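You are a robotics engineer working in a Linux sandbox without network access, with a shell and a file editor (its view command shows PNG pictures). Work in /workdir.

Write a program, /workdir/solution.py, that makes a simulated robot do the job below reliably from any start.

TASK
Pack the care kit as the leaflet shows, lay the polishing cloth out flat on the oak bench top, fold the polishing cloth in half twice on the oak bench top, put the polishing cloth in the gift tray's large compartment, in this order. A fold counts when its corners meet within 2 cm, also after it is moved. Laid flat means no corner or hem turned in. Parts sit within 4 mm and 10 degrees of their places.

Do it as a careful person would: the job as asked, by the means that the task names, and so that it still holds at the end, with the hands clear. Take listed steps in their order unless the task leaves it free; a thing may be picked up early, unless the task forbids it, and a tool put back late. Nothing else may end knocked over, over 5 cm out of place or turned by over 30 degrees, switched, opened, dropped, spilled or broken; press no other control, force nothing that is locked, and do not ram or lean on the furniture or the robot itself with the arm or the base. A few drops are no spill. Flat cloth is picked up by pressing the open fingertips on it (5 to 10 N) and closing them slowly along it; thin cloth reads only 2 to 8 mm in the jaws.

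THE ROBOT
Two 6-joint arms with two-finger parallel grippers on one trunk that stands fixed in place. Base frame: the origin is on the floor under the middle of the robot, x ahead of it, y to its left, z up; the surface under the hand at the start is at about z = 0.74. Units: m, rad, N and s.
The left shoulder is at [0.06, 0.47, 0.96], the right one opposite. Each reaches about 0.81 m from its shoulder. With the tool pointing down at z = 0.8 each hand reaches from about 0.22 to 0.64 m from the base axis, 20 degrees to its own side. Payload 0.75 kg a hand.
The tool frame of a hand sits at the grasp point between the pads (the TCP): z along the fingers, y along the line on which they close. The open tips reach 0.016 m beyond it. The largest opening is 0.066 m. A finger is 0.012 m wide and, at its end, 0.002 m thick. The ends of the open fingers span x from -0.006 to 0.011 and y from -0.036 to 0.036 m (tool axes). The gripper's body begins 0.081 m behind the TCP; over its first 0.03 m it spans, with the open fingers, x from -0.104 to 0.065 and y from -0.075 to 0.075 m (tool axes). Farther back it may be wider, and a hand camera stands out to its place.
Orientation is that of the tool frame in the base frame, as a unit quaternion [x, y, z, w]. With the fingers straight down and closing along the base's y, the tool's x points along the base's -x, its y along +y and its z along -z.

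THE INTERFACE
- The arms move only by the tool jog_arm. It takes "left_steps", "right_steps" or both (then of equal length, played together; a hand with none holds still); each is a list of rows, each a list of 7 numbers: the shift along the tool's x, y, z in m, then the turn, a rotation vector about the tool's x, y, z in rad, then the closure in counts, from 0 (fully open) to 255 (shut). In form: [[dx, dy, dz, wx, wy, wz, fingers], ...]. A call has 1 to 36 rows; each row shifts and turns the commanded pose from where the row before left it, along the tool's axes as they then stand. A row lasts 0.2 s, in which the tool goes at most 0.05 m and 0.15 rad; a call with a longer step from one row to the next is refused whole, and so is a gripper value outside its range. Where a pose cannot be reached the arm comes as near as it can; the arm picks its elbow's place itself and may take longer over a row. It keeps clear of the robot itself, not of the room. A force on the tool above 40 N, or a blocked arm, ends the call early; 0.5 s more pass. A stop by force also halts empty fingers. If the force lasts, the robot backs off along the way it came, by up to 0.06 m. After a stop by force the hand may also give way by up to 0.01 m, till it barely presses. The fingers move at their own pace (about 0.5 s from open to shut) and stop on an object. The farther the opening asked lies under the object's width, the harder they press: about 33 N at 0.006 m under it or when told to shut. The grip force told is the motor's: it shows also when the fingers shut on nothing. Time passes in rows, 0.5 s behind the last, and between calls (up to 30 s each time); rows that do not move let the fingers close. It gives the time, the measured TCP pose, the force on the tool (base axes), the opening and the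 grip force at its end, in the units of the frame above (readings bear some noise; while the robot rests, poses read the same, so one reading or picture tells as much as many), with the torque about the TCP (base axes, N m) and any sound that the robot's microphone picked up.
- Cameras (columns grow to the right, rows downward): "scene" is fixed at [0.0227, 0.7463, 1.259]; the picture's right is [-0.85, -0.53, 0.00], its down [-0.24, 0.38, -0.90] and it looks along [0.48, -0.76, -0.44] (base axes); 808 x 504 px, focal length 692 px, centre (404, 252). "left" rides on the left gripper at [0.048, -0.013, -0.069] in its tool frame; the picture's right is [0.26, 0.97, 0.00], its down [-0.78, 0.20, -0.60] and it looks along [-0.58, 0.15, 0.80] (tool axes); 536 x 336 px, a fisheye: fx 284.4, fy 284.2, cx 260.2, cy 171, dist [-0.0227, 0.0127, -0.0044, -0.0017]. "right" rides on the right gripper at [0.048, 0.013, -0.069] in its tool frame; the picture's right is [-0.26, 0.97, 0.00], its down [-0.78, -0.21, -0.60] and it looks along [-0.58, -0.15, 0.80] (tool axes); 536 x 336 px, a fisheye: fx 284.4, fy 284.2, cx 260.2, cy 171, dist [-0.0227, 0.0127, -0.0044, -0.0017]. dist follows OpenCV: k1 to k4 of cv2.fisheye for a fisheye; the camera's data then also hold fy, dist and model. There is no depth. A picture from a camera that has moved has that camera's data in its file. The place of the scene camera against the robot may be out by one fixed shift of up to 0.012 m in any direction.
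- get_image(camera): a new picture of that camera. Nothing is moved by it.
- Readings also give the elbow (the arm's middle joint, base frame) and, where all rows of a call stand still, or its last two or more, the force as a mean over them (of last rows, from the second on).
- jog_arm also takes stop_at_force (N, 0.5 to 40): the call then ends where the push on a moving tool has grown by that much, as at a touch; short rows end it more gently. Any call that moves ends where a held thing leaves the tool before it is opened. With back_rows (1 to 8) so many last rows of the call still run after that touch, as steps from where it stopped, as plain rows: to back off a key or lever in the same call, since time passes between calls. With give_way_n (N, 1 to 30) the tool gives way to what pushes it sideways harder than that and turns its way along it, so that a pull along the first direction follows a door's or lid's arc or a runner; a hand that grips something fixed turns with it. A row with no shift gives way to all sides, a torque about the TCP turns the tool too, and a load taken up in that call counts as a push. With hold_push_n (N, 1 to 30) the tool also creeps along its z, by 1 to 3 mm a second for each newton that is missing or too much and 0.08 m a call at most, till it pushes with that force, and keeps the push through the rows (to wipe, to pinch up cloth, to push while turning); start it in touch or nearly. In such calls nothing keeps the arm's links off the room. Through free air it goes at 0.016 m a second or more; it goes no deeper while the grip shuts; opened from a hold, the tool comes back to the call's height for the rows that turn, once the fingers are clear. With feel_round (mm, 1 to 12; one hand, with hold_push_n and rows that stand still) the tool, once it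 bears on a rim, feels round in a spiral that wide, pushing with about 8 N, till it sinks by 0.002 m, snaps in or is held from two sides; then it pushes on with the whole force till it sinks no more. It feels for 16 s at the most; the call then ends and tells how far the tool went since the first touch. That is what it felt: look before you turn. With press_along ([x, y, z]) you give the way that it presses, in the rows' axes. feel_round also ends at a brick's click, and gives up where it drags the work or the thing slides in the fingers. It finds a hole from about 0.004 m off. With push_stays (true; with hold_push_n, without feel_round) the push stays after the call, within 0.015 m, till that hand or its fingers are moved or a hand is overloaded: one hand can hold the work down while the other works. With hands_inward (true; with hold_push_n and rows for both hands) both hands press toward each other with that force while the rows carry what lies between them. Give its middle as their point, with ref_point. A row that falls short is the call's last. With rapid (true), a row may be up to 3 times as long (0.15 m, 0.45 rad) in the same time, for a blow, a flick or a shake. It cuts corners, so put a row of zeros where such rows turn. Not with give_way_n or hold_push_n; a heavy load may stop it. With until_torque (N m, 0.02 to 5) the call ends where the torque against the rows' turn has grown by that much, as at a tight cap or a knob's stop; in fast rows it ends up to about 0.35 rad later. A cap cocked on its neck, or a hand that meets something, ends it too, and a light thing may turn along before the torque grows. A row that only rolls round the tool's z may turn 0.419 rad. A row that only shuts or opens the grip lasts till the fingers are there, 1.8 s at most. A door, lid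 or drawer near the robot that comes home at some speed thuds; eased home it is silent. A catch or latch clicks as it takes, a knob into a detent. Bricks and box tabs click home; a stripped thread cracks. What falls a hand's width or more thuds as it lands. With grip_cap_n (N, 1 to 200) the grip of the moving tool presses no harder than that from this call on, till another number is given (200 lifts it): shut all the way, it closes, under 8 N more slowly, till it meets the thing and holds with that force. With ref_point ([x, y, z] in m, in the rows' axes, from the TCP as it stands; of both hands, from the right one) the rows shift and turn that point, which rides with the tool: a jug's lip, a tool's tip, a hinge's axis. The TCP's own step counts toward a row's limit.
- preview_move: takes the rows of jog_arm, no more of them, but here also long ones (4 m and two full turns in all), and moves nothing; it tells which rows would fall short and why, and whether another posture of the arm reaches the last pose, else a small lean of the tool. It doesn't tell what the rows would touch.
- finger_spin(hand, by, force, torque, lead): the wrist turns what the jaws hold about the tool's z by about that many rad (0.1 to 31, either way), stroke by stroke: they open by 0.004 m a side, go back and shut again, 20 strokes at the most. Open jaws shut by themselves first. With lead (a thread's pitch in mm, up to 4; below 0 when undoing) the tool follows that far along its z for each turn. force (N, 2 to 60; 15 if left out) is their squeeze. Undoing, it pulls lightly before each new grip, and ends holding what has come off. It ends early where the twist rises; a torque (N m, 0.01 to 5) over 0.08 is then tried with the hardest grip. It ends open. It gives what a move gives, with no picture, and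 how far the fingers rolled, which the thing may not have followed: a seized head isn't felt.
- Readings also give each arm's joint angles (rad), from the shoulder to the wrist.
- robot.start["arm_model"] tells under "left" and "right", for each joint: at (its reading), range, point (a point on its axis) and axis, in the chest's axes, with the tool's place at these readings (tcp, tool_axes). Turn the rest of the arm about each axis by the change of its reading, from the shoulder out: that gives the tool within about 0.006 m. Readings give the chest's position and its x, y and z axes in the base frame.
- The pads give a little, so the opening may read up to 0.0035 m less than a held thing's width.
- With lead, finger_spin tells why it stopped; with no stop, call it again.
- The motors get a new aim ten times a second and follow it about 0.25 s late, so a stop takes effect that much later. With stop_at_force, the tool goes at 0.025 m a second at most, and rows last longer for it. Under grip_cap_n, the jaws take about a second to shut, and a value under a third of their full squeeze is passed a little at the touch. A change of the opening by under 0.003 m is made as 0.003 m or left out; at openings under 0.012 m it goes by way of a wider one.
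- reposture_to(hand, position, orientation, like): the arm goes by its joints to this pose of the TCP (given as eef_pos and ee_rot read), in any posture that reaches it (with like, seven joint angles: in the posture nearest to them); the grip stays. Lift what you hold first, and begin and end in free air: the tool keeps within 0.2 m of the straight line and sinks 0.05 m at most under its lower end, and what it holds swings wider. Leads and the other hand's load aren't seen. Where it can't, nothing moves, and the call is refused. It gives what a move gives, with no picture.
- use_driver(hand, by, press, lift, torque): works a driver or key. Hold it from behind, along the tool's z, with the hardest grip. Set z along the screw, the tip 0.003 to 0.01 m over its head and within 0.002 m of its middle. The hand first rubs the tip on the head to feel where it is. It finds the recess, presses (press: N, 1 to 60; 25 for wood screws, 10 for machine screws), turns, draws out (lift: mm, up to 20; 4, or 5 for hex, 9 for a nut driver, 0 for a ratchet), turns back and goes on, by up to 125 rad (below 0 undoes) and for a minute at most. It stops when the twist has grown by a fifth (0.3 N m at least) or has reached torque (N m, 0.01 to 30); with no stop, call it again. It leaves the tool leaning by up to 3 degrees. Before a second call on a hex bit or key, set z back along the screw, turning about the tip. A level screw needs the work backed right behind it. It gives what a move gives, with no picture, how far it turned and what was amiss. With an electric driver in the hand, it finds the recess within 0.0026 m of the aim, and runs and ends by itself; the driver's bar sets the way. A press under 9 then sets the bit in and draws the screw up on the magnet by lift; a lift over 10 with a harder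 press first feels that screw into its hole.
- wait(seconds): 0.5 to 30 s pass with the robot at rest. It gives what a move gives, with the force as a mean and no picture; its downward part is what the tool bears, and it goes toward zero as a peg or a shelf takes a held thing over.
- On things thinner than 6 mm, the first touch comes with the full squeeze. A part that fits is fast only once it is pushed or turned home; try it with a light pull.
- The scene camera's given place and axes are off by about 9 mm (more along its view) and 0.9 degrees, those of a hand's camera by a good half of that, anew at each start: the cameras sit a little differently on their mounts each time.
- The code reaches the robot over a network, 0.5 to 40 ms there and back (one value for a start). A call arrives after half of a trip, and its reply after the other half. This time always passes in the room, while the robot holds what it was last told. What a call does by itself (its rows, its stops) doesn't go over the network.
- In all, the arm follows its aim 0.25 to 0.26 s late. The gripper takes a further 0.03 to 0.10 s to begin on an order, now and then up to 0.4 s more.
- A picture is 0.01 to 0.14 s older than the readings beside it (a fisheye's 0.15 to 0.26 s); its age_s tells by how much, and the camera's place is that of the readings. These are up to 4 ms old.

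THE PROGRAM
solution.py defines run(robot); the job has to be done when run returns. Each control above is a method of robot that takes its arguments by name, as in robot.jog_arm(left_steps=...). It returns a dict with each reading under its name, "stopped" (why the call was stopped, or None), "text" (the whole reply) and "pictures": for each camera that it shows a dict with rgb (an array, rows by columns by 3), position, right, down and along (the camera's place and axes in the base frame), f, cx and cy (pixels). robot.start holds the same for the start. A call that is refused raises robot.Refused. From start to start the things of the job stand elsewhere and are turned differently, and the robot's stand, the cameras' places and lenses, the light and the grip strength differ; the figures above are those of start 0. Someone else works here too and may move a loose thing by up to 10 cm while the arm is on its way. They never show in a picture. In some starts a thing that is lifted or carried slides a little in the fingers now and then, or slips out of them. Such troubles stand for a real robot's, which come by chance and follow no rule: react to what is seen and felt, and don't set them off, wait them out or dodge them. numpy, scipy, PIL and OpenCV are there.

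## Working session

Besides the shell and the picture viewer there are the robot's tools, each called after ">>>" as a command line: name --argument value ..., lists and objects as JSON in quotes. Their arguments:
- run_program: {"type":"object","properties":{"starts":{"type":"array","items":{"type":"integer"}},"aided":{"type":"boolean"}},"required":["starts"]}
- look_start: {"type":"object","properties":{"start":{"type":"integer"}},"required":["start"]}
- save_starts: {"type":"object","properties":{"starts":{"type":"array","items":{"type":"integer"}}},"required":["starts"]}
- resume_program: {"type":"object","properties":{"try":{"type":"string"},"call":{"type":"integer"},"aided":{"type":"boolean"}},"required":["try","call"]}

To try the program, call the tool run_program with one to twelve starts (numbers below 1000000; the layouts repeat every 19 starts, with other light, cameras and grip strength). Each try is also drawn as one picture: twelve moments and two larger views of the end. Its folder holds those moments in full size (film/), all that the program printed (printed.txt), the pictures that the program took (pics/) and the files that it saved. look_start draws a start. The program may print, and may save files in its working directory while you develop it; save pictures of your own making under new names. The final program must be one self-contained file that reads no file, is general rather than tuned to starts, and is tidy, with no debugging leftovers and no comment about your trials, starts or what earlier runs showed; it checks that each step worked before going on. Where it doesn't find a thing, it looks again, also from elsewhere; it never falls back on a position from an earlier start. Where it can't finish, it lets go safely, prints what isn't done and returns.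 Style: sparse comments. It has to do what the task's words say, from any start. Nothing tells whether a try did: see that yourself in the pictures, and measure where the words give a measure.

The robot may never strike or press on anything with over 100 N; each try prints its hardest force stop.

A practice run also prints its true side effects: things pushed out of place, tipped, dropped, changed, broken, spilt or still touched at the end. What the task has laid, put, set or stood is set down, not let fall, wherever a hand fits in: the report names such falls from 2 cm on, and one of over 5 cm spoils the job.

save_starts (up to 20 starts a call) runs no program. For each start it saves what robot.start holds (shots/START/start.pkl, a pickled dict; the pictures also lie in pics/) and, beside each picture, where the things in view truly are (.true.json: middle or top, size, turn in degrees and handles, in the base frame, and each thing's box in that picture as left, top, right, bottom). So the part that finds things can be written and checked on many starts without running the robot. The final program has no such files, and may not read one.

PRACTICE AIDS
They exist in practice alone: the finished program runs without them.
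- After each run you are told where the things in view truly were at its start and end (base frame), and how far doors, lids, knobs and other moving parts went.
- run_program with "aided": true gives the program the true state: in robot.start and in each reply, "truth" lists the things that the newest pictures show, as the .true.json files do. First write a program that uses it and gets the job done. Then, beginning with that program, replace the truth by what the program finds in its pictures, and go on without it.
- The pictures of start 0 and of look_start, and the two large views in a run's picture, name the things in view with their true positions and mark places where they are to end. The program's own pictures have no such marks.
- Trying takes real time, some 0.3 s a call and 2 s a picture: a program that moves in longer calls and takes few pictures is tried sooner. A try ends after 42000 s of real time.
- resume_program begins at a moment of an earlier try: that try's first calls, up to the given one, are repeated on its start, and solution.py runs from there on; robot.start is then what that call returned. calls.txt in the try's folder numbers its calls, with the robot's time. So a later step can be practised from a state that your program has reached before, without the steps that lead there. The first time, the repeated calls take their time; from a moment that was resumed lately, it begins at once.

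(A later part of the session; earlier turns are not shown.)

```bash
cd /workdir; cat src/l_folder.py
```

```text
class Hands:
    """The ways in which the hands take hold of cloth."""

    def __init__(self, rig):
        self.rig = rig

    def stances(self, arm, places, yaws, opening, give=0.0, floor=0.0, twist=0.0):
        """Orientations, the best first, with which both fingertips can stand on the bench at the places."""
        options = [(0.5 * k + 1.5 * abs(turn) + abs(lean), yaw + turn, lean) for k, yaw in enumerate(yaws)
                   for turn in np.arange(-give, give + 0.01, 0.2) for lean in np.arange(-0.6, 0.91, 0.1)]
        for _, yaw, lean in sorted(options):
            R = downward(yaw, lean)
            poses = [tip_pose(place, floor + height, R @ rz(-k * twist)) for k, place in enumerate(places)
                     for height in (0.0, 0.03, 0.065)]
            joints = [arm.solve(*pose, 0.008) for pose in poses]
            if all(q is not None and q[4] > 0.12 for q in joints) and all(
                    self.rig.hand_gap(pose, opening, touch=("bench",)) > 0.007 for pose in poses):
                yield yaw, R

    def stance(self, *args, **options):
        for found in self.stances(*args, **options):
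            return found
        raise Trouble("the hand has no room at the cloth")

    def hover(self, arm, place, R, opening=OPEN, floor=0.0, alone=True):
        self.rig.go(arm, arm.solve(*tip_pose(place, floor + 0.065, R)), opening, alone=alone, still=1)

    def touch(self, arm, place, R, opening, floor=0.0):
        self.rig.move({arm: [tip_pose(place, floor + h, R) for h in (0.05, 0.016)]}, 0.08, opening=opening, trust=1)
        self.rig.move({arm: [tip_pose(place, floor + 0.003, R)]}, 0.04, trust=0)

    def recheck(self, arm, outline):
        if not outline.refresh(self.rig.look(arm)):
            raise Trouble("the cloth has moved")

    @staticmethod
    def rows(arm, steps):
        rows = [arm.row(q, opening) for pose, opening in steps for q in [arm.solve(*pose)] if q is not None]
        if not rows:
            raise Trouble("a pose is out of reach")
        return rows

    def press(self, arm, steps, force):
        """Runs steps of pose and opening while the fingertips bear on the bench."""
        self.rig.push(arm, self.rows(arm, steps), force)

    def gather(self, arm, drift=0 * UP, force=5):
        """Shuts the fingers along the bench, the one toward `drift` staying put."""
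        (p, R), opening = arm.aim(), arm.opening
        widths = [opening] * 2 + list(np.linspace(opening, 0, 2 + round(opening / 0.0055))) + [0, 0]
        self.press(arm, [((p + drift * (opening - width) / 2, R), width) for width in widths], force)
        arm.opening = 0.0

    def pinch(self, arm, drift=0 * UP, force=5):
        """Gathers cloth between the fingers and tries the hold with a short lift."""
        self.gather(arm, drift, force)
        with contextlib.suppress(Stopped):
            self.lift(arm, rise=0.018, still=2)
            return self.holds(arm)
        return False

    @staticmethod
    def holds(arm):
        return 0.0009 < arm.width < 0.025

    def let_go(self, *arms, opening=0.04, rise=0.07):
        self.rig.grip(arms, opening, 3)
        self.lift(*arms, rise=rise)

    def lift(self, *arms, rise=0.07, **options):
        poses = {arm: (arm.aim()[0] + rise * UP, arm.aim()[1]) for arm in arms}
        self.rig.move({arm: [(p, arm.leaning(p, R, 0.004))] for arm, (p, R) in poses.items()}, 0.12, **options)

    @staticmethod
    def over(arm, place, height, R):
        return tip_pose(place, height, arm.leaning(at(place, BENCH_Z + TIP + height), R))

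    def drag(self, arm, start, end, twist=0.0):
        """Slides the cloth with the fingertips pressed on it."""
        yaw = bearing(start - arm.chain.shoulder) - twist / 2
        _, R = self.stance(arm, [start, end], [yaw, yaw + math.pi / 2, yaw - math.pi / 2], 0.012, 0.4, twist=twist)
        self.hover(arm, start, R, 0.012)
        self.touch(arm, start, R, 0.012)
        shares = np.r_[0, np.linspace(0, 1, int(norm(end - start) / 0.012) + 3), 1]
        self.press(arm, [(tip_pose(start + t * (end - start), 0.003, R @ rz(-t * twist)), 0.012) for t in shares], 2)
        self.lift(arm)


class Spreader(Hands):
    """Takes the cloth from its basket and lays it out flat beside the tray."""
    AHEAD = heading(0)

    def __init__(self, rig, tray, bench, basket, side):
        super().__init__(rig)
        self.tray, self.basket, self.side, self.out = tray, basket, side, heading(side * math.pi / 2)
        self.main = rig.left if side > 0 else rig.right
        self.helper, self.wall, self.front = rig.other(self.main), side * bench.sides[side], bench.front
        self.origin = (max(bench.front, 0.24) + 0.008) * self.AHEAD + (tray.footprint() @ self.out[:2]).max() * self.out
        self.home = self.last_seen = self.spot(0.148, 0.172)
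        self.tail = -self.AHEAD

    def spot(self, ahead, aside):
        """A place, measured from where the tray's side meets the bench's front edge."""
        return self.origin + ahead * self.AHEAD + aside * self.out

    def views(self, place, distance=0.4, ways=((0.0, 0.1),)):
        """Pictures of a place, slanted in those of the given ways that the arm can manage."""
        arm, ray, views = self.main, unit([-0.42, 0.05 * self.side, 0.9]), []
        for toward, slant in ways:
            with contextlib.suppress(Trouble):
                q = viewpoint(self.rig, arm, at(place, BENCH_Z), distance, toward, slant, 0.4 * (toward - self.side), ray)
                self.rig.go(arm, q, OPEN, still=1)
                views.append(self.rig.look(arm))
        return views or sweep(self.rig, 0.32)

    def see(self, distance=0.4, z=BENCH_Z + 0.002):
        self.rig.park(self.helper)
        ways = (1.3, 0.45), (0, -0.1), (-1.3, 0.45)
        views = self.views(self.last_seen, distance, ways)
        outline = Outline(views, z)
        if outline.share < 0.04:
            outline = Outline(sweep(self.rig, 0.32), z)
            if outline.share >= 0.04:
                views = self.views(outline.centre, distance, ways)
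                outline = Outline(views, z)
        for _ in range(3):
            if len(outline.hidden) > 10:
                views += self.views(outline.hidden[len(outline.hidden) // 2], distance)
                outline = Outline(views, z)
        if outline.share < 0.04:
            raise Trouble("the cloth is nowhere to be seen")
        self.last_seen = outline.centre
        return outline

    def see_basket(self):
        near, facing = self.basket.place, self.basket.yaw
        basket = Basket.find(self.views(near, 0.4, ((1.0, 0.45), (-0.5, 0.2))), near, facing)
        if basket is None:
            views = sweep(self.rig, 0.38)
            for ahead, aside in itertools.product((0.2, 0.42), (0.2, 0.42)):
                basket = basket or Basket.find(views, self.spot(ahead, aside), facing)
        if basket is None:
            raise Trouble("the basket is nowhere to be seen")
        self.basket, self.rig.room["basket"] = basket, basket.solids()
        return basket

    def move_basket(self, goal):
        """Slides the basket by its near wall; turns it where there is room."""
        def hold(place, yaw):
            return self.over(arm, place - Basket.RIM.mean() * heading(yaw), 0.035, downward(yaw - self.side * math.pi / 2))
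        arm = self.main
        for _ in range(5):
            basket = self.see_basket()
            if norm(basket.place - goal.place) < 0.015 and abs(basket.yaw - goal.yaw) < 0.12:
                return
            p, R = hold(basket.place, basket.yaw)
            self.rig.go(arm, arm.solve(p - 0.06 * R[:, 2], R), 0.03)
            self.rig.move({arm: [(p, R)]}, 0.08)
            self.rig.grip([arm], 0.0, 4)
            if self.holds(arm):
                path = []
                for t in np.linspace(0, 1, 7)[1:]:
                    step = Basket(basket.place + t * (goal.place - basket.place), basket.yaw + t * (goal.yaw - basket.yaw))
                    excess = (step.footprint() @ self.out[:2]).max() + 0.012 - self.wall
                    path.append(hold(step.place - (t < 1) * max(0.0, excess) * self.out, step.yaw))
                with contextlib.suppress(Stopped):
                    self.rig.move({arm: path}, 0.08)
                yaw = bearing(-arm.pose()[1][:, 0]) + self.side * math.pi / 2
                self.basket = Basket(at(arm.tips(), 0) + Basket.RIM.mean() * heading(yaw), yaw)
                self.rig.room["basket"] = self.basket.solids()
            self.rig.grip([arm], 0.024, 3)
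            self.lift(arm, rise=0.06)
        raise Trouble("the basket cannot be moved")

    def draw_out(self):
        """Pinches the cloth at the basket's wall and draws it over that wall, so that two corners trail behind."""
        arm, leave = self.main, -self.out
        self.move_basket(Basket(self.spot(0.19, 0.49), 0.0))
        middle, R = self.basket.place - 0.02 * self.AHEAD, downward(bearing(leave), 0.4)
        for depth in (0.06, 0.05, 0.04):
            self.hover(arm, middle + depth * leave, R, 0.04, 0.03)
            self.touch(arm, middle + depth * leave, R, 0.04, 0.007)
            if self.pinch(arm):
                self.last_seen, self.tail = middle + 0.3 * leave, -leave
                path = (0.06, 0.1), (0.135, 0.11), (0.24, 0.065), (0.33, 0.03), (0.395, 0.02), (0.395, 0.012)
                self.rig.move({arm: [self.over(arm, middle + far * leave, height, R) for far, height in path]}, 0.1)
                self.let_go(arm, rise=0.09)
                return self.see_basket()
            self.let_go(arm)
        raise Trouble("the cloth cannot be pinched in the basket")

    def turn(self, outline, to, by):
        """Slides and turns the cloth under the open fingertips."""
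        arm, yaw = self.main, bearing(outline.centre - self.main.chain.shoulder) - by / 2
        self.hover(arm, outline.centre, downward(yaw))
        self.touch(arm, outline.centre, downward(yaw), OPEN)
        count = int(max(abs(by) / 0.09, norm(to - outline.centre) / 0.012)) + 3
        self.press(arm, [(tip_pose(outline.centre + t * (to - outline.centre), 0.003, downward(yaw + t * by)), OPEN)
                         for t in np.r_[0, np.linspace(0, 1, count), 1]], 3)
        self.lift(arm)
        self.last_seen, self.tail = to, rz(0.8 * by) @ self.tail

    def take_middle(self, place, floor):
        """Pinches the cloth with both fingers on it, at a place or as near to it as there is room."""
        arm, yaw = self.main, -self.side * math.pi / 2
        for step, way in itertools.product((0.0, 0.015, 0.03), np.arange(4) * math.pi / 2):
            for _, R in self.stances(arm, [place + step * heading(way)], [yaw, 0.0], 0.04, 0.8, floor):
                self.hover(arm, place + step * heading(way), R, 0.04, 0.03)
                self.touch(arm, place + step * heading(way), R, 0.04, floor + 0.002)
                if self.pinch(arm):
                    return
                raise Trouble("the cloth cannot be pinched")
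        raise Trouble("the hand has no room at the cloth")

    def make_way(self, poses):
        """Moves the helping hand, with its hold on the cloth, as little as leaves the other one room for some poses."""
        arm, rig, joints = self.helper, self.rig, [self.main.solve(*pose) for pose in poses]
        if min(rig.apart(arm, arm.goal, q) for q in joints) > 0.02:
            return
        options = itertools.product(np.arange(0, 0.15, 0.02), (0.03, 0.05, 0.07, 0.1), (0.4, 0.7, 1.0))
        for aside, height, lean in sorted(options, key=lambda o: math.hypot(o[0], o[1]) + 0.02 * o[2]):
            R = rot(np.cross(self.out, UP) * lean) @ arm.upright()
            poses = [(arm.aim()[0] + 0.025 * UP, arm.aim()[1]), self.over(arm, arm.tips() - aside * self.out, height, R)]
            track = arm.track([(p, arm.leaning(p, R, 0.004)) for p, R in poses], pieces=6)
            if track and min(rig.apart(arm, track[-1], q) for q in joints) > 0.02 and all(
                    q[4] > 0.1 and rig.arm_gap(arm, q) > 0.008 for q in track[5:]):
                return rig.follow({arm: track}, 0.1)
        raise Trouble("the hands have no room side by side")

    def approach(self, arm, place, R, opening, alone):
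        if not alone:
            self.make_way([tip_pose(place, height, R) for height in (0.0, 0.03, 0.065)])
        self.hover(arm, place, R, opening, alone=alone)

    def trail(self):
        """Lets the cloth hang from one hand and draws it out along the bench, away from the robot."""
        arm, start, end = self.main, self.spot(0.04, 0.12), self.spot(0.34, 0.22)
        here, R = arm.tips(), downward(bearing(end - start) - self.side * math.pi / 2)
        self.rig.move({arm: [self.over(arm, here, 0.2, arm.aim()[1]), self.over(arm, here, 0.42, arm.upright())]}, 0.18)
        self.rig.follow({arm: [arm.solve(*self.over(arm, start, 0.4, R))]}, 0.15, still=3)
        self.rig.move({arm: [self.over(arm, start + (end - start) * share, height, R)
                             for share, height in ((0, 0.28), (0.75, 0.06), (1, 0.035), (1, 0.012))]}, 0.15)
        self.let_go(arm)
        self.last_seen, self.tail = end + 0.14 * unit(start - end), unit(start - end)

    def lay(self, width):
        """Lets the cloth hang between both hands and draws it onto the bench toward the robot."""
        a, b = (at(arm.tips(), 0) for arm in (self.helper, self.main))
        reach = max(x for x in np.arange(0, 0.33, 0.005) if norm(self.spot(x, 0.07) - at(self.helper.chain.shoulder, 0)) < 0.745)
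        far, near = self.spot(reach, 0.07 + width / 2), self.spot(max(-0.025, reach - 0.3), 0.09 + width / 2)
        turn, up, down = wrap(bearing(self.out) - bearing(b - a)), {}, {}
        for arm, sign in ((self.helper, -1), (self.main, 1)):
            def pose(place, height, share=1.0, lean=0.0):
                spin = np.clip(turn, arm.goal[5] - 2.4, arm.goal[5] + 2.4)
                R = rot(np.cross(UP, sign * unit(b - a)) * 0.2) @ arm.upright()
                return self.over(arm, place, height, ry(lean) @ rz(share * spin) @ blend(arm.aim()[1], R, min(1.0, 2 * share)))
            up[arm] = []
            for t in np.linspace(0, 1, 6):
                half = sign * (t * width + (1 - t) * max(norm(b - a), 0.16)) / 2 * heading(bearing(b - a) + t * turn)
                middle = a + unit(b - a) * max(norm(b - a), 0.16) / 2
                up[arm].append(pose((1 - t) * middle + t * (far - 0.1 * self.AHEAD) + half, min(0.32, 0.1 + 0.7 * t), t))
            up[arm].append(pose(far + half, 0.3))
            down[arm] = [pose(far + (near - far) * share + half, height, 1, 0.2 * lean) for share, height, lean in
                         ((0, 0.255, 0), (0.36, 0.15, 0), (0.72, 0.05, 0.7), (1, 0.03, 1), (1, 0.01, 1))]
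        self.rig.move(up, 0.15, still=3)
        self.rig.move(down, 0.15)
        self.let_go(*down, opening=0.03)
        self.last_seen, self.tail = near + 0.12 * self.AHEAD, -self.AHEAD
        outline = self.see()
        self.tow(outline, outline.centre + (self.spot(0.36, 0) - outline.extreme(self.AHEAD)) @ self.AHEAD * self.AHEAD, -outline.yaw())

    def tow(self, outline, to, by=0.0):
        """Slides the cloth's middle to a place, pulling where the cloth swings round by about the angle wanted."""
        way, length = unit(to - outline.centre), norm(to - outline.centre)
        arms = outline.inside(0.035) - outline.centre
        arms = arms[arms @ way > 0.45 * (arms @ way).max()]
        radii, before = np.linalg.norm(arms, axis=1), np.arctan2(np.cross(way, arms)[:, 2], arms @ way)
        turns = 2 * np.arctan(np.tan(before / 2) * np.exp(-length * radii / (radii ** 2 + 0.013 * outline.share))) - before
        best = np.argmin(np.abs(turns - by) - 1.5 * arms @ way)
        self.drag(self.main, outline.centre + arms[best], to + rz(turns[best]) @ arms[best], turns[best])
        self.last_seen, self.tail = to, rz(turns[best]) @ self.tail

    def clear_place(self, outline, to, by=0.0):
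        """The nearest place for the cloth's middle that keeps it on the bench and off the tray when turned."""
        points = to + np.vstack([(outline.points - outline.centre) @ rz(t * by).T for t in (0.5, 0.75, 1)]) - self.origin
        return to + max(0.0, 0.002 - (points @ self.AHEAD).min()) * self.AHEAD + max(0.0, 0.02 - (points @ self.out).min()) * self.out

    def unroll(self, outline):
        """Draws the cloth away from where it falls short, which rolls out what is tucked under it."""
        ahead, aside = outline.shortfall()[1] @ np.column_stack([self.AHEAD, self.out])
        legs = [self.spot(0.185 - 0.04 * np.sign(ahead), 0.41), self.home + 0.005 * self.AHEAD]
        if aside > 0:
            legs = [self.spot(0.185 + 0.03 * np.sign(ahead), 0.41), self.spot(0.195 - 0.03 * np.sign(ahead), 0.19)]
        self.tow(outline, legs[0], -outline.yaw())
        outline = self.see()
        self.tow(outline, self.clear_place(outline, legs[1], -outline.yaw()), -outline.yaw())

    def grips(self, outline):
        """The two corners, the helping hand's first, that most likely end one hem; None if there are no such."""
        def chance(pair):
            return pair[0].chance(self.tail) * pair[1].chance(self.tail) * (1 + outline.is_hem(*pair))
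        pair = max((p for p in itertools.combinations(outline.corners, 2)
                    if 0.08 < norm(p[0].place - p[1].place) < 0.295 and chance(p) > 0.3), key=chance, default=None)
        return pair[::-1] if pair and np.cross(pair[0].spoke, pair[1].spoke)[2] * self.side > 0 else pair

    def open_out(self, outline):
        """Hangs the cloth from the best hold that its outline offers, and lays it down again."""
        for k in range(8):
            pair = self.grips(outline)
            if pair is None:
                break
            first, second = pair
            self.tail = unit(first.spoke + second.spoke)
            ahead, aside = (first.place - self.origin) @ np.column_stack([self.AHEAD, self.out])
            by = wrap(bearing(self.out + 0.25 * self.AHEAD) - bearing(second.place - first.place))
            if 0.005 < ahead < 0.11 + 0.01 * k and 0.015 < aside < 0.085 + 0.01 * k and abs(by) < 0.45:
                return self.lay(self.take_pair(outline, first, second))
            by *= abs(by) > 0.35
            if outline.share > 0.62 and by:
                there = self.spot(0.19, 0.4 if (outline.centre - self.origin) @ self.out < 0.3 else 0.19)
                self.tow(outline, self.clear_place(outline, there, np.clip(by, -0.7, 0.7)), by)
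            else:
                self.turn(outline, self.clear_place(outline, self.spot(0.05, 0.06) - rz(by) @ first.spoke, by), 1.1 * by)
            outline = self.see()
        place, inward = outline.straight_edge(sorted(outline.corners, key=lambda c: -c.chance(self.tail))[:2])
        self.take_hem(self.main, outline, place, inward, heading(wrap(2 * bearing(inward) + math.pi) / 2), least=0.031)
        return self.trail()

    def take_pair(self, outline, first, second):
        """Takes a hem at both its corners; gives how far apart the hands may go."""
        width = np.clip(norm(second.place - first.place) + 0.015, 0.23, 0.268) if outline.is_hem(first, second) else 0.268
        for arm, corner, other in ((self.helper, first, second), (self.main, second, first)):
            toward, inset = unit(other.place - corner.place), 0.02 if corner.angle > 1.25 else 0.028
            along = unit(max(corner.legs, key=lambda leg: leg @ toward) + 0.4 * toward)
            inward = np.cross(along, UP) * np.sign(np.cross(along, UP) @ sum(corner.legs))
            self.take_hem(arm, outline, corner.place + inset * along, inward, along, alone=arm is self.helper)
            width -= inset
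        return width

    def spread(self):
        """Works the cloth until it lies flat, squarely in front of both hands."""
        parked, unrolled, failures = Basket(self.spot(0.47, 0.45), 0.0), 0.0, 0
        for _ in range(40):
            outline = self.see()
            try:
                if outline.covers(self.basket.place) or outline.mask[outline.PLAN.fill(self.basket.footprint())].mean() > 0.5:
                    self.draw_out()
                elif failures % 3 == 2 or outline.mask[outline.PLAN.fill(self.basket.footprint())].mean() > 0.02:
                    self.take_middle((outline.extreme(heading(failures)) + outline.centre) / 2, 0.0)
                    self.trail()
                elif norm(self.basket.place - parked.place) > 0.05:
                    self.move_basket(parked)
                elif (outline.extreme(-self.AHEAD) - self.origin) @ self.AHEAD < -0.004:
                    self.tow(outline, self.clear_place(outline, self.home) + 0.015 * self.AHEAD)
                elif outline.flat():
                    if norm(self.home - outline.centre - 0.12 * self.side * outline.yaw() * self.AHEAD) < 0.014 and abs(outline.yaw()) < 0.1:
                        return outline
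                    if abs(outline.yaw()) > 0.3:
                        self.unroll(outline)
                    else:
                        (self.tow if norm(self.home - outline.centre) > 0.04 else self.turn)(outline, self.home, -outline.yaw())
                elif outline.share > max(0.65, unrolled + 0.02):
                    unrolled = outline.share
                    self.unroll(outline)
                else:
                    unrolled = 0.0
                    self.open_out(outline)
                failures = 0
            except Trouble:
                failures += 1
                self.recover()
        raise Trouble("the cloth does not lie flat")

    def recover(self):
        """Sets down whatever of the cloth the hands hold and raises them."""
        for arm in (self.helper, self.main):
            with contextlib.suppress(Trouble):
                holders = [a for a in self.rig.arms if a.opening == 0 and self.holds(a)]
                if holders == [arm] and arm.tips()[2] > BENCH_Z + 0.025:
                    self.rig.park(self.rig.other(arm))
                    self.trail() if arm is self.main else self.rig.move(
                        {arm: [self.over(arm, self.spot(0.13, 0.09), height, arm.upright())
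                               for height in (max(0.06, arm.tips()[2] - BENCH_Z - 0.05), 0.012)]}, 0.12)
            with contextlib.suppress(Trouble):
                if arm.opening == 0 or arm.tips()[2] < BENCH_Z + 0.05:
                    self.let_go(arm, opening=0.03)

    def take_hem(self, arm, outline, place, inward, along, inset=0.0, alone=True, least=0.022, layers=1, yaw=None):
        """Pinches a hem with one finger on the cloth and one beside it; gives the length of cloth in the jaws.

        With an inset, `place` is a corner and the hold lies that far along the hem from it."""
        def middle():
            start = outline.hem(place + 0.014 * inward, -along) if inset else place
            return outline.hem(start + inset * along, -inward) + (bite - opening / 2) * inward
        for bite in least + np.array([0, 0.002, 0.005, 0.009, 0.014]):
            opening = bite + 0.007
            _, R = self.stance(arm, [middle()], [bearing(along) if yaw is None else yaw], opening, 0.2)
            R = rot(np.cross(inward, UP) * 0.03 * layers) @ R
            self.approach(arm, middle(), R, 0.05, alone)
            self.recheck(arm, outline)
            self.touch(arm, middle(), R, opening)
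            if self.pinch(arm, inward * (layers == 1), 5 * layers):
                return bite
            self.let_go(arm, opening=0.02, rise=0.03)
        raise Trouble("the cloth's hem cannot be pinched")
```

```bash
cd /workdir; cat src/m_folds.py; cat dev/x_cloth.py; cat dev/x_pack.py
```

```text
class Folder(Spreader):
    """Folds the flat cloth twice and lays it in the tray."""

    def axes(self, outline):
        ahead = heading(outline.yaw())
        return ahead, np.cross(UP, ahead) * self.side

    def shift(self, outline, to, slack=0.012):
        """Slides the folded cloth to a place and squares it there."""
        for _ in range(4):
            if norm(to - outline.centre) < slack and abs(outline.yaw()) < 0.08:
                return outline
            self.turn(outline, to, -outline.yaw())
            outline = self.see(0.25)
        raise Trouble("the cloth does not slide to its place")

    def take_midline(self, outline):
        """Pinches both ends of the line that halves the cloth, a hand at each."""
        rig, helper, main, (ahead, out) = self.rig, self.helper, self.main, self.axes(outline)

        def place(arm):
            way = out if arm is main else -out
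            return outline.hem((outline.corner(ahead, way) + outline.corner(-ahead, way)) / 2, way) - 0.02 * way

        def apart(R):
            pairs = itertools.product(*[[arm.solve(*tip_pose(place(arm), height, facing.get(arm, R))) for height in (0, 0.065)]
                                        for arm in (helper, main)])
            return all(q is not None and rig.apart(helper, p, q) > 0.018 for p, q in pairs)
        facing = {helper: self.stance(helper, [place(helper)], [bearing(out)], 0.04)[1]}
        facing[main] = next(filter(apart, (downward(bearing(out), -lean) for lean in np.arange(0, 0.9, 0.05))), None)
        if facing[main] is None:
            raise Trouble("the hands have no room side by side")
        rig.park(main)
        for arm, R in facing.items():
            self.hover(arm, place(arm), R, 0.05, alone=False)
        for arm in facing:
            self.recheck(arm, outline)
        rig.move({arm: [tip_pose(place(arm), h, R) for h in (0.05, 0.016)] for arm, R in facing.items()}, 0.08, opening=0.04, trust=1)
        rig.move({arm: [tip_pose(place(arm), 0.003, R)] for arm, R in facing.items()}, 0.04, trust=0)
        self.press(main, [(main.aim(), 0.04)] * 4, 5)
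        for arm in facing:
            self.gather(arm)
        self.lift(helper, main, rise=0.02, still=2)
        if not (self.holds(helper) and self.holds(main)):
            self.let_go(helper, main, opening=0.025)
            raise Trouble("the cloth cannot be pinched")

    def first_fold(self, outline):
        """Lets the cloth hang doubled from its middle line, and draws it onto the bench with the fold toward the tray."""
        self.take_midline(outline)
        holds = {arm: (at(arm.tips(), 0), arm.aim()[1]) for arm in self.rig.arms}
        middle, end = at(self.helper.tips() + self.main.tips(), 0) / 2, self.spot(0.155, 0.045)
        start = end + 0.18 * self.out

        def pose(arm, place, height, share, lean=0.0):
            (tips, R), turn = holds[arm], rz(-share * (self.side * math.pi / 2 + outline.yaw()))
            R = rot(np.cross(self.out, UP) * lean) @ turn @ blend(R, downward(bearing(-R[:, 0])), share)
            return self.over(arm, place + turn @ (tips - middle), height, R)
        up = [(middle, 0.15, 0)] + [(middle + t * (start - middle), 0.16, t) for t in (0.25, 0.5, 0.75, 1)]
        down = [(start + t * (end - start), height, 1, lean) for t, height, lean in
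                ((0, 0.135, 0), (0.17, 0.112, 0), (0.42, 0.072, 0.06), (0.67, 0.04, 0.18), (0.88, 0.022, 0.3), (1, 0.014, 0.3))]
        for marks, still in (([(middle, 0.09, 0)], 2), (up, 5), (down, 0)):
            self.rig.move({arm: [pose(arm, *mark) for mark in marks] for arm in holds}, 0.1, still=still)
        self.let_go(*holds, opening=0.025)
        self.last_seen, self.tail = end + 0.07 * self.out, self.out

    def take_fold(self, arm, outline, place, inward):
        """Slips one finger under a folded edge and shuts the jaws; gives how far in they hold."""
        R = downward(wrap(2 * bearing(inward) + math.pi) / 2, 0.6, bearing(inward))
        for bite in (0.008, 0.013, 0.018):
            self.hover(arm, outline.hem(place, -inward), R, 0.04)
            self.recheck(arm, outline)
            edge = outline.hem(place, -inward)
            self.rig.move({arm: [finger_pose(edge - 0.014 * inward, h, R, 0.04) for h in (0.04, 0.014)]}, 0.08, trust=1)
            self.rig.move({arm: [finger_pose(edge - 0.014 * inward, 0.001, R, 0.04)]}, 0.04, trust=0)
            steps = [(-0.014, 0.04), *np.linspace((-0.014, 0.04), (bite, 0.04), 5),
                     *np.linspace((bite, 0.04), (bite + 0.004, 0), 8)] + [(bite + 0.004, 0)] * 2
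            self.press(arm, [(finger_pose(edge + depth * inward, 0.001, R, width), width) for depth, width in steps], 3)
            if self.holds(arm):
                return bite + 0.002
            self.let_go(arm, opening=0.02)
        raise Trouble("the cloth cannot be taken by its fold")

    def take_end(self, outline):
        """One hand raises the strip's near end at the fold; a finger of the other runs under it to the free corners."""
        rig, helper, main, (ahead, out) = self.rig, self.helper, self.main, self.axes(outline)
        rig.park(main)
        depth = self.take_fold(helper, outline, outline.corner(-ahead, -out) + 0.014 * ahead, out)
        hold, R = at(helper.tips(), 0), downward(bearing(ahead), 0.9, bearing(out))
        rig.move({helper: [self.over(helper, hold + 0.005 * out, 0.044, R)]}, 0.08, still=1, trust=1)
        rig.move({helper: [self.over(helper, hold + 0.009 * out, 0.055, R)]}, 0.08, still=1)
        entry, corner = outline.hem(hold + 0.042 * out, -ahead), outline.corner(-ahead, out) - 0.025 * out
        R, clamp = rot(np.cross(UP, out) * 0.45) @ downward(bearing(-out), 0.72, bearing(ahead)), corner + 0.014 * ahead
        rig.go(main, main.solve(*finger_pose(corner + 0.02 * out, 0.05, R, 0.05)), 0.05, alone=False)
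        rig.move({main: [finger_pose(entry - 0.015 * ahead, h, R, 0.05) for h in (0.025, 0.014)]}, 0.08, trust=1)
        rig.move({main: [finger_pose(p, 0.007, R, 0.05) for p in (entry - 0.015 * ahead, entry + 0.014 * ahead, clamp)]}, 0.04, still=1)
        rig.play({main: self.rows(main, [(finger_pose(clamp, 0.007, R, w), w) for w in np.r_[np.linspace(0.05, 0, 10), 0, 0]])})
        if not (self.holds(helper) and self.holds(main)):
            self.let_go(helper, main, opening=0.025, rise=0.04)
            raise Trouble("the strip's end cannot be taken")
        return depth

    def second_fold(self, outline):
        """Turns the strip's near end over onto its far one, which the lift draws into the reach of both hands."""
        outline = self.shift(outline, self.spot(0.475 - self.origin[0], 0.146))
        rig, helper, main, before, (ahead, out) = self.rig, self.helper, self.main, copy.copy(outline), self.axes(outline)
        goals = {helper: before.corner(ahead, -out) + self.take_end(outline) * out, main: before.corner(ahead, out) - 0.015 * out}

        def facing(arm, share):
            def curve(*values):
                return np.interp(share, (0.1, 0.3, 0.5, 1), values)
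            if arm is main:
                R = downward(bearing(-out), curve(0.7, 0.3, 0, -0.7), bearing(ahead))
                return rot(np.cross(UP, out) * curve(0.2, 0.15, 0.3, 0.3)) @ R
            R = downward(0, curve(0.9, 0.75, 0.55, 0.55), bearing(self.out))
            return rz(-0.3 * self.side * share) @ R @ rz(self.side * min(1.9, 2.5 * share))

        def raised(arm, far, height, share):
            top = goals[arm] + (max(self.front + 0.062, 0.29) - goals[arm][0]) * ahead
            return self.over(arm, arm.tips() + far * (top - arm.tips()), height, facing(arm, share))

        def swung(arm, turn):
            radius = 0.117 - 0.012 * math.sin(turn)
            place = moved(goals[arm] + (radius * math.cos(turn) - 0.14) * ahead)
            return self.over(arm, place, 0.013 + radius * math.sin(turn), facing(arm, 1 - turn / math.pi))
        rig.move({arm: [raised(arm, *mark) for mark in ((0.2, 0.053, 0.1), (0.7, 0.12, 0.3), (1, 0.175, 0.5))] for arm in goals}, 0.1, still=2)
        for turns in ((1.5, 1.0), (0.65, 0.3, 0.0)):
            moved = before.slide([rig.look(arm) for arm in goals], ahead, 0.07, 0.23)
            rig.move({arm: [swung(arm, turn) for turn in turns] for arm in goals}, 0.1, still=1)
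        rig.grip(goals, 0.016, 2)
        rig.move({arm: [(p + far * (1 if arm is main else 0.4) * ahead + rise * UP, R)
                        for far, rise in ((0.012, 0.002), (0.025, 0.012), (0.025, 0.06))]
                  for arm in goals for p, R in [arm.aim()]}, 0.05)
        self.last_seen, self.tail = moved(before.centre + 0.07 * ahead), unit(ahead + out)

    def stow(self, outline):
        """Turns the packet's last fold toward the tray, and draws it by that fold into the large compartment."""
        self.turn(outline, self.spot(0.14, 0.23), self.side * math.pi / 2 - outline.yaw())
        outline = self.see(0.2)
        arm, (ahead, out) = self.main, self.axes(outline)
        self.take_fold(arm, outline, outline.centre - 0.07 * out, out)
        middle, inward = at(self.tray.world([-0.034, 0, 0]), 0), -rz(self.tray.yaw) @ self.out
        start, first, last = at(arm.tips(), 0), arm.aim()[1], downward(self.tray.yaw)
        middle = middle + (start - outline.centre) @ ahead * heading(self.tray.yaw)
        marks = ((start + 0.02 * inward, 0.04, 0.2), (middle - 0.14 * inward, 0.065, 0.6), (middle - 0.06 * inward, 0.065, 1),
                 (middle + 0.02 * inward, 0.05, 1), (middle + 0.05 * inward, 0.016, 1))
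        self.rig.move({arm: [self.over(arm, place, height, blend(first, last, t)) for place, height, t in marks]}, 0.1, trust=1)
        self.let_go(arm, opening=0.03, rise=0.09)
        self.last_seen = middle
import sys; sys.path[:0]=['/workdir/dev']
from tracer import *
import glob
trace(Folder,'see see_basket draw_out take_middle trail lay turn tow open_out spread recover take_hem take_midline first_fold take_end second_fold take_fold stow',saving=('see',))
_see=Folder.see
def see(s,*a,**k):
    if G.rec.clock>LIMIT and G.rec.tag in ('spread','open_out'): raise SystemError('time')
    return _see(s,*a,**k)
Folder.see=see; LIMIT=480
def C(): return np.array(truth('polishing cloth')['own_corners'])+G.off
_pinch=Folder.pinch
def pinch(s,arm,*a):
    r=_pinch(s,arm,*a); s.rig.look(arm); c=C()-arm.tips(); log('pinch',arm.side,r,'%.1f'%(arm.width*1000),mm(min(c,key=norm))); return r
Folder.pinch=pinch
_grip=Rig.grip
def grip(s,arms,*a,**k):
    if G.rec.tag in ('first_fold','second_fold'): s.look(s.right); log('release',*[mm(x.tips()-[0,0,.74]) for x in arms],cloth())
    _grip(s,arms,*a,**k)
Rig.grip=grip
def at_state(robot,run):
    d='%s_start%d'%(run,start_no()); t=robot.start['clock']
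    N=[int(re.search(r'state(\d+)',p).group(1)) for p in glob.glob('/workdir/runs/%s/state*.pkl'%d)]
    T=[(int(l.split()[0]),float(l.split()[1])) for l in open('/workdir/runs/%s/calls.txt'%d) if l[0].isdigit()]
    return resume(robot,d,min((abs(c-t),n) for n,c in T if n in N)[1])
def pairs(t='F1'):
    c=C(); b=min(([c[0]-c[1],c[3]-c[2]],[c[0]-c[3],c[1]-c[2]]),key=lambda r:max(map(norm,r))); log(t,mm(b)); return max(map(norm,b))
def f2(t='F2'):
    c=C(); c=c[np.argsort(c[:,2])]; d=max(norm((a-b)[:2]) for a in c for b in c); log(t,mm(c[1:]-c[0]),mm(d),mm(max(norm(a-b) for a in c for b in c))); return d
def setup(robot):
    rig=Rig(begin(robot)); tray,bench,basket=cached(rig)
    rig.room['parts']=[Solid(tray.pocket(n)+UP*h/2,np.eye(3),(0,0,h/2),rad) for n,rad,h in zip(Tray.POCKETS,(.01,.022,.015,.025,.01),(.064,.048,.076,.046,.064))]
    f=Folder(rig,tray,bench,basket,-1); G.ctx=dict(f=f,home=basket,quiet=('basket','walls')); f.last_seen=basket.place
    return f
def variant():
    n=int(open('/workdir/tmp/n').read()); open('/workdir/tmp/n','w').write(str(n+1)); return eval(open('/workdir/tmp/v').read())[n]
#MAIN
@guarded
def run(robot):
    f=setup(robot)
    for _ in range(4):
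        try:
            f.first_fold(f.spread())
            o=f.see(.25)
            if pairs()>.04: return
            f.second_fold(o)
            o=f.see(.2); f2()
            f.stow(o); f.see(.2,.748); f2('IN'); return
        except Trouble as e: log('TROUBLE',e); f.recover()
import sys; sys.path[:0]=['/workdir/dev']
from tracer import *
def pst():
    n=G.ctx.get('name'); t=truth(n)
    return '' if not t else 'T%s t%d'%(mm(np.array(t['centre'])+G.off-[0,0,.74]),t['tilt'])
Part.brief=lambda p:'%s t%.1f'%(mm(p.centre-[0,0,.74]),math.degrees(angle(p.R[:,2],UP)))
_adv=Packer.advance
def adv(s,n):
    G.ctx['name']=n; G.ctx['count']=G.ctx.get('count',0)+1
    if G.ctx['count']>G.ctx.get('cap',12): raise RuntimeError('cap')
    return _adv(s,n)
Packer.advance=adv
_w=Packer.watch
def watch(s):
    h0=s.held; t0=s.tray.place.copy(); r=_w(s); p=s.held.carried_by(s.arm.pose()); foot=p.centre-p.R[:,2]*p.shape.half[2]*np.sign(p.R[2,2]); se=s.nearest_seat(p)
    log('  miss',((foot-s.tray.pocket(p.name))*1000).round(1),'rot',np.degrees(rotvec(p.R@se.R.T)).round(1),'dheld',((s.held.centre-h0.centre)*1000).round(1),'%.1f'%math.degrees(angle(s.held.R[:,2],h0.R[:,2])),'dtray',((s.tray.place-t0)*1000).round(1)); return r
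Packer.watch=watch
_play=Rig.play
def play(s,rows,*a,**k):
    _play(s,rows,*a,**k)
    if 'feel_round' in k: log('  FEEL',G.rec.last['text'].split('chest axes')[-1][55:300].replace('\n',' '))
    if G.rec.clock>520: raise RuntimeError('time')
    if G.rec.tag in('insert','enters') and s.left in rows:
        pk=G.ctx['pk']; p=pk.held.carried_by(s.left.pose()); log('    at',((p.centre-p.R[:,2]*p.shape.half[2]*np.sign(p.R[2,2])-pk.tray.pocket(p.name))*1000).round(1),s.left.force.round(),G.rec.tag)
Rig.play=play
_pl=Packer.plan
def plan(s,p):
    g,k=_pl(s,p); log('  plan kind',k,'lean %.0f'%math.degrees(angle(g[0][1][:,2],-UP)),'slant %.0f'%math.degrees(angle(g[2].R[:,2],-UP)),'held',mm(g[2].centre)); return g,k
Packer.plan=plan
trace(Packer,'advance locate take enters insert set_down release confirm find_tray',saving=('advance',),state=pst)
def setup(robot):
    rig=Rig(begin(robot)); tray,views=survey(rig); bench=Bench(views,tray); rig.room.update(bench.solids)
    if truth('gift tray'): G.off=at(tray.place[:2]-truth('gift tray')['centre'][:2],0)
    pk=Packer(rig,tray,bench,rig.left); G.ctx=dict(f=pk,pk=pk,quiet=('board',))
    return rig,tray,bench,views,pk
@guarded
def run(robot):
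    rig,tray,bench,views,pk=setup(robot)
    pk.pack(views)
```

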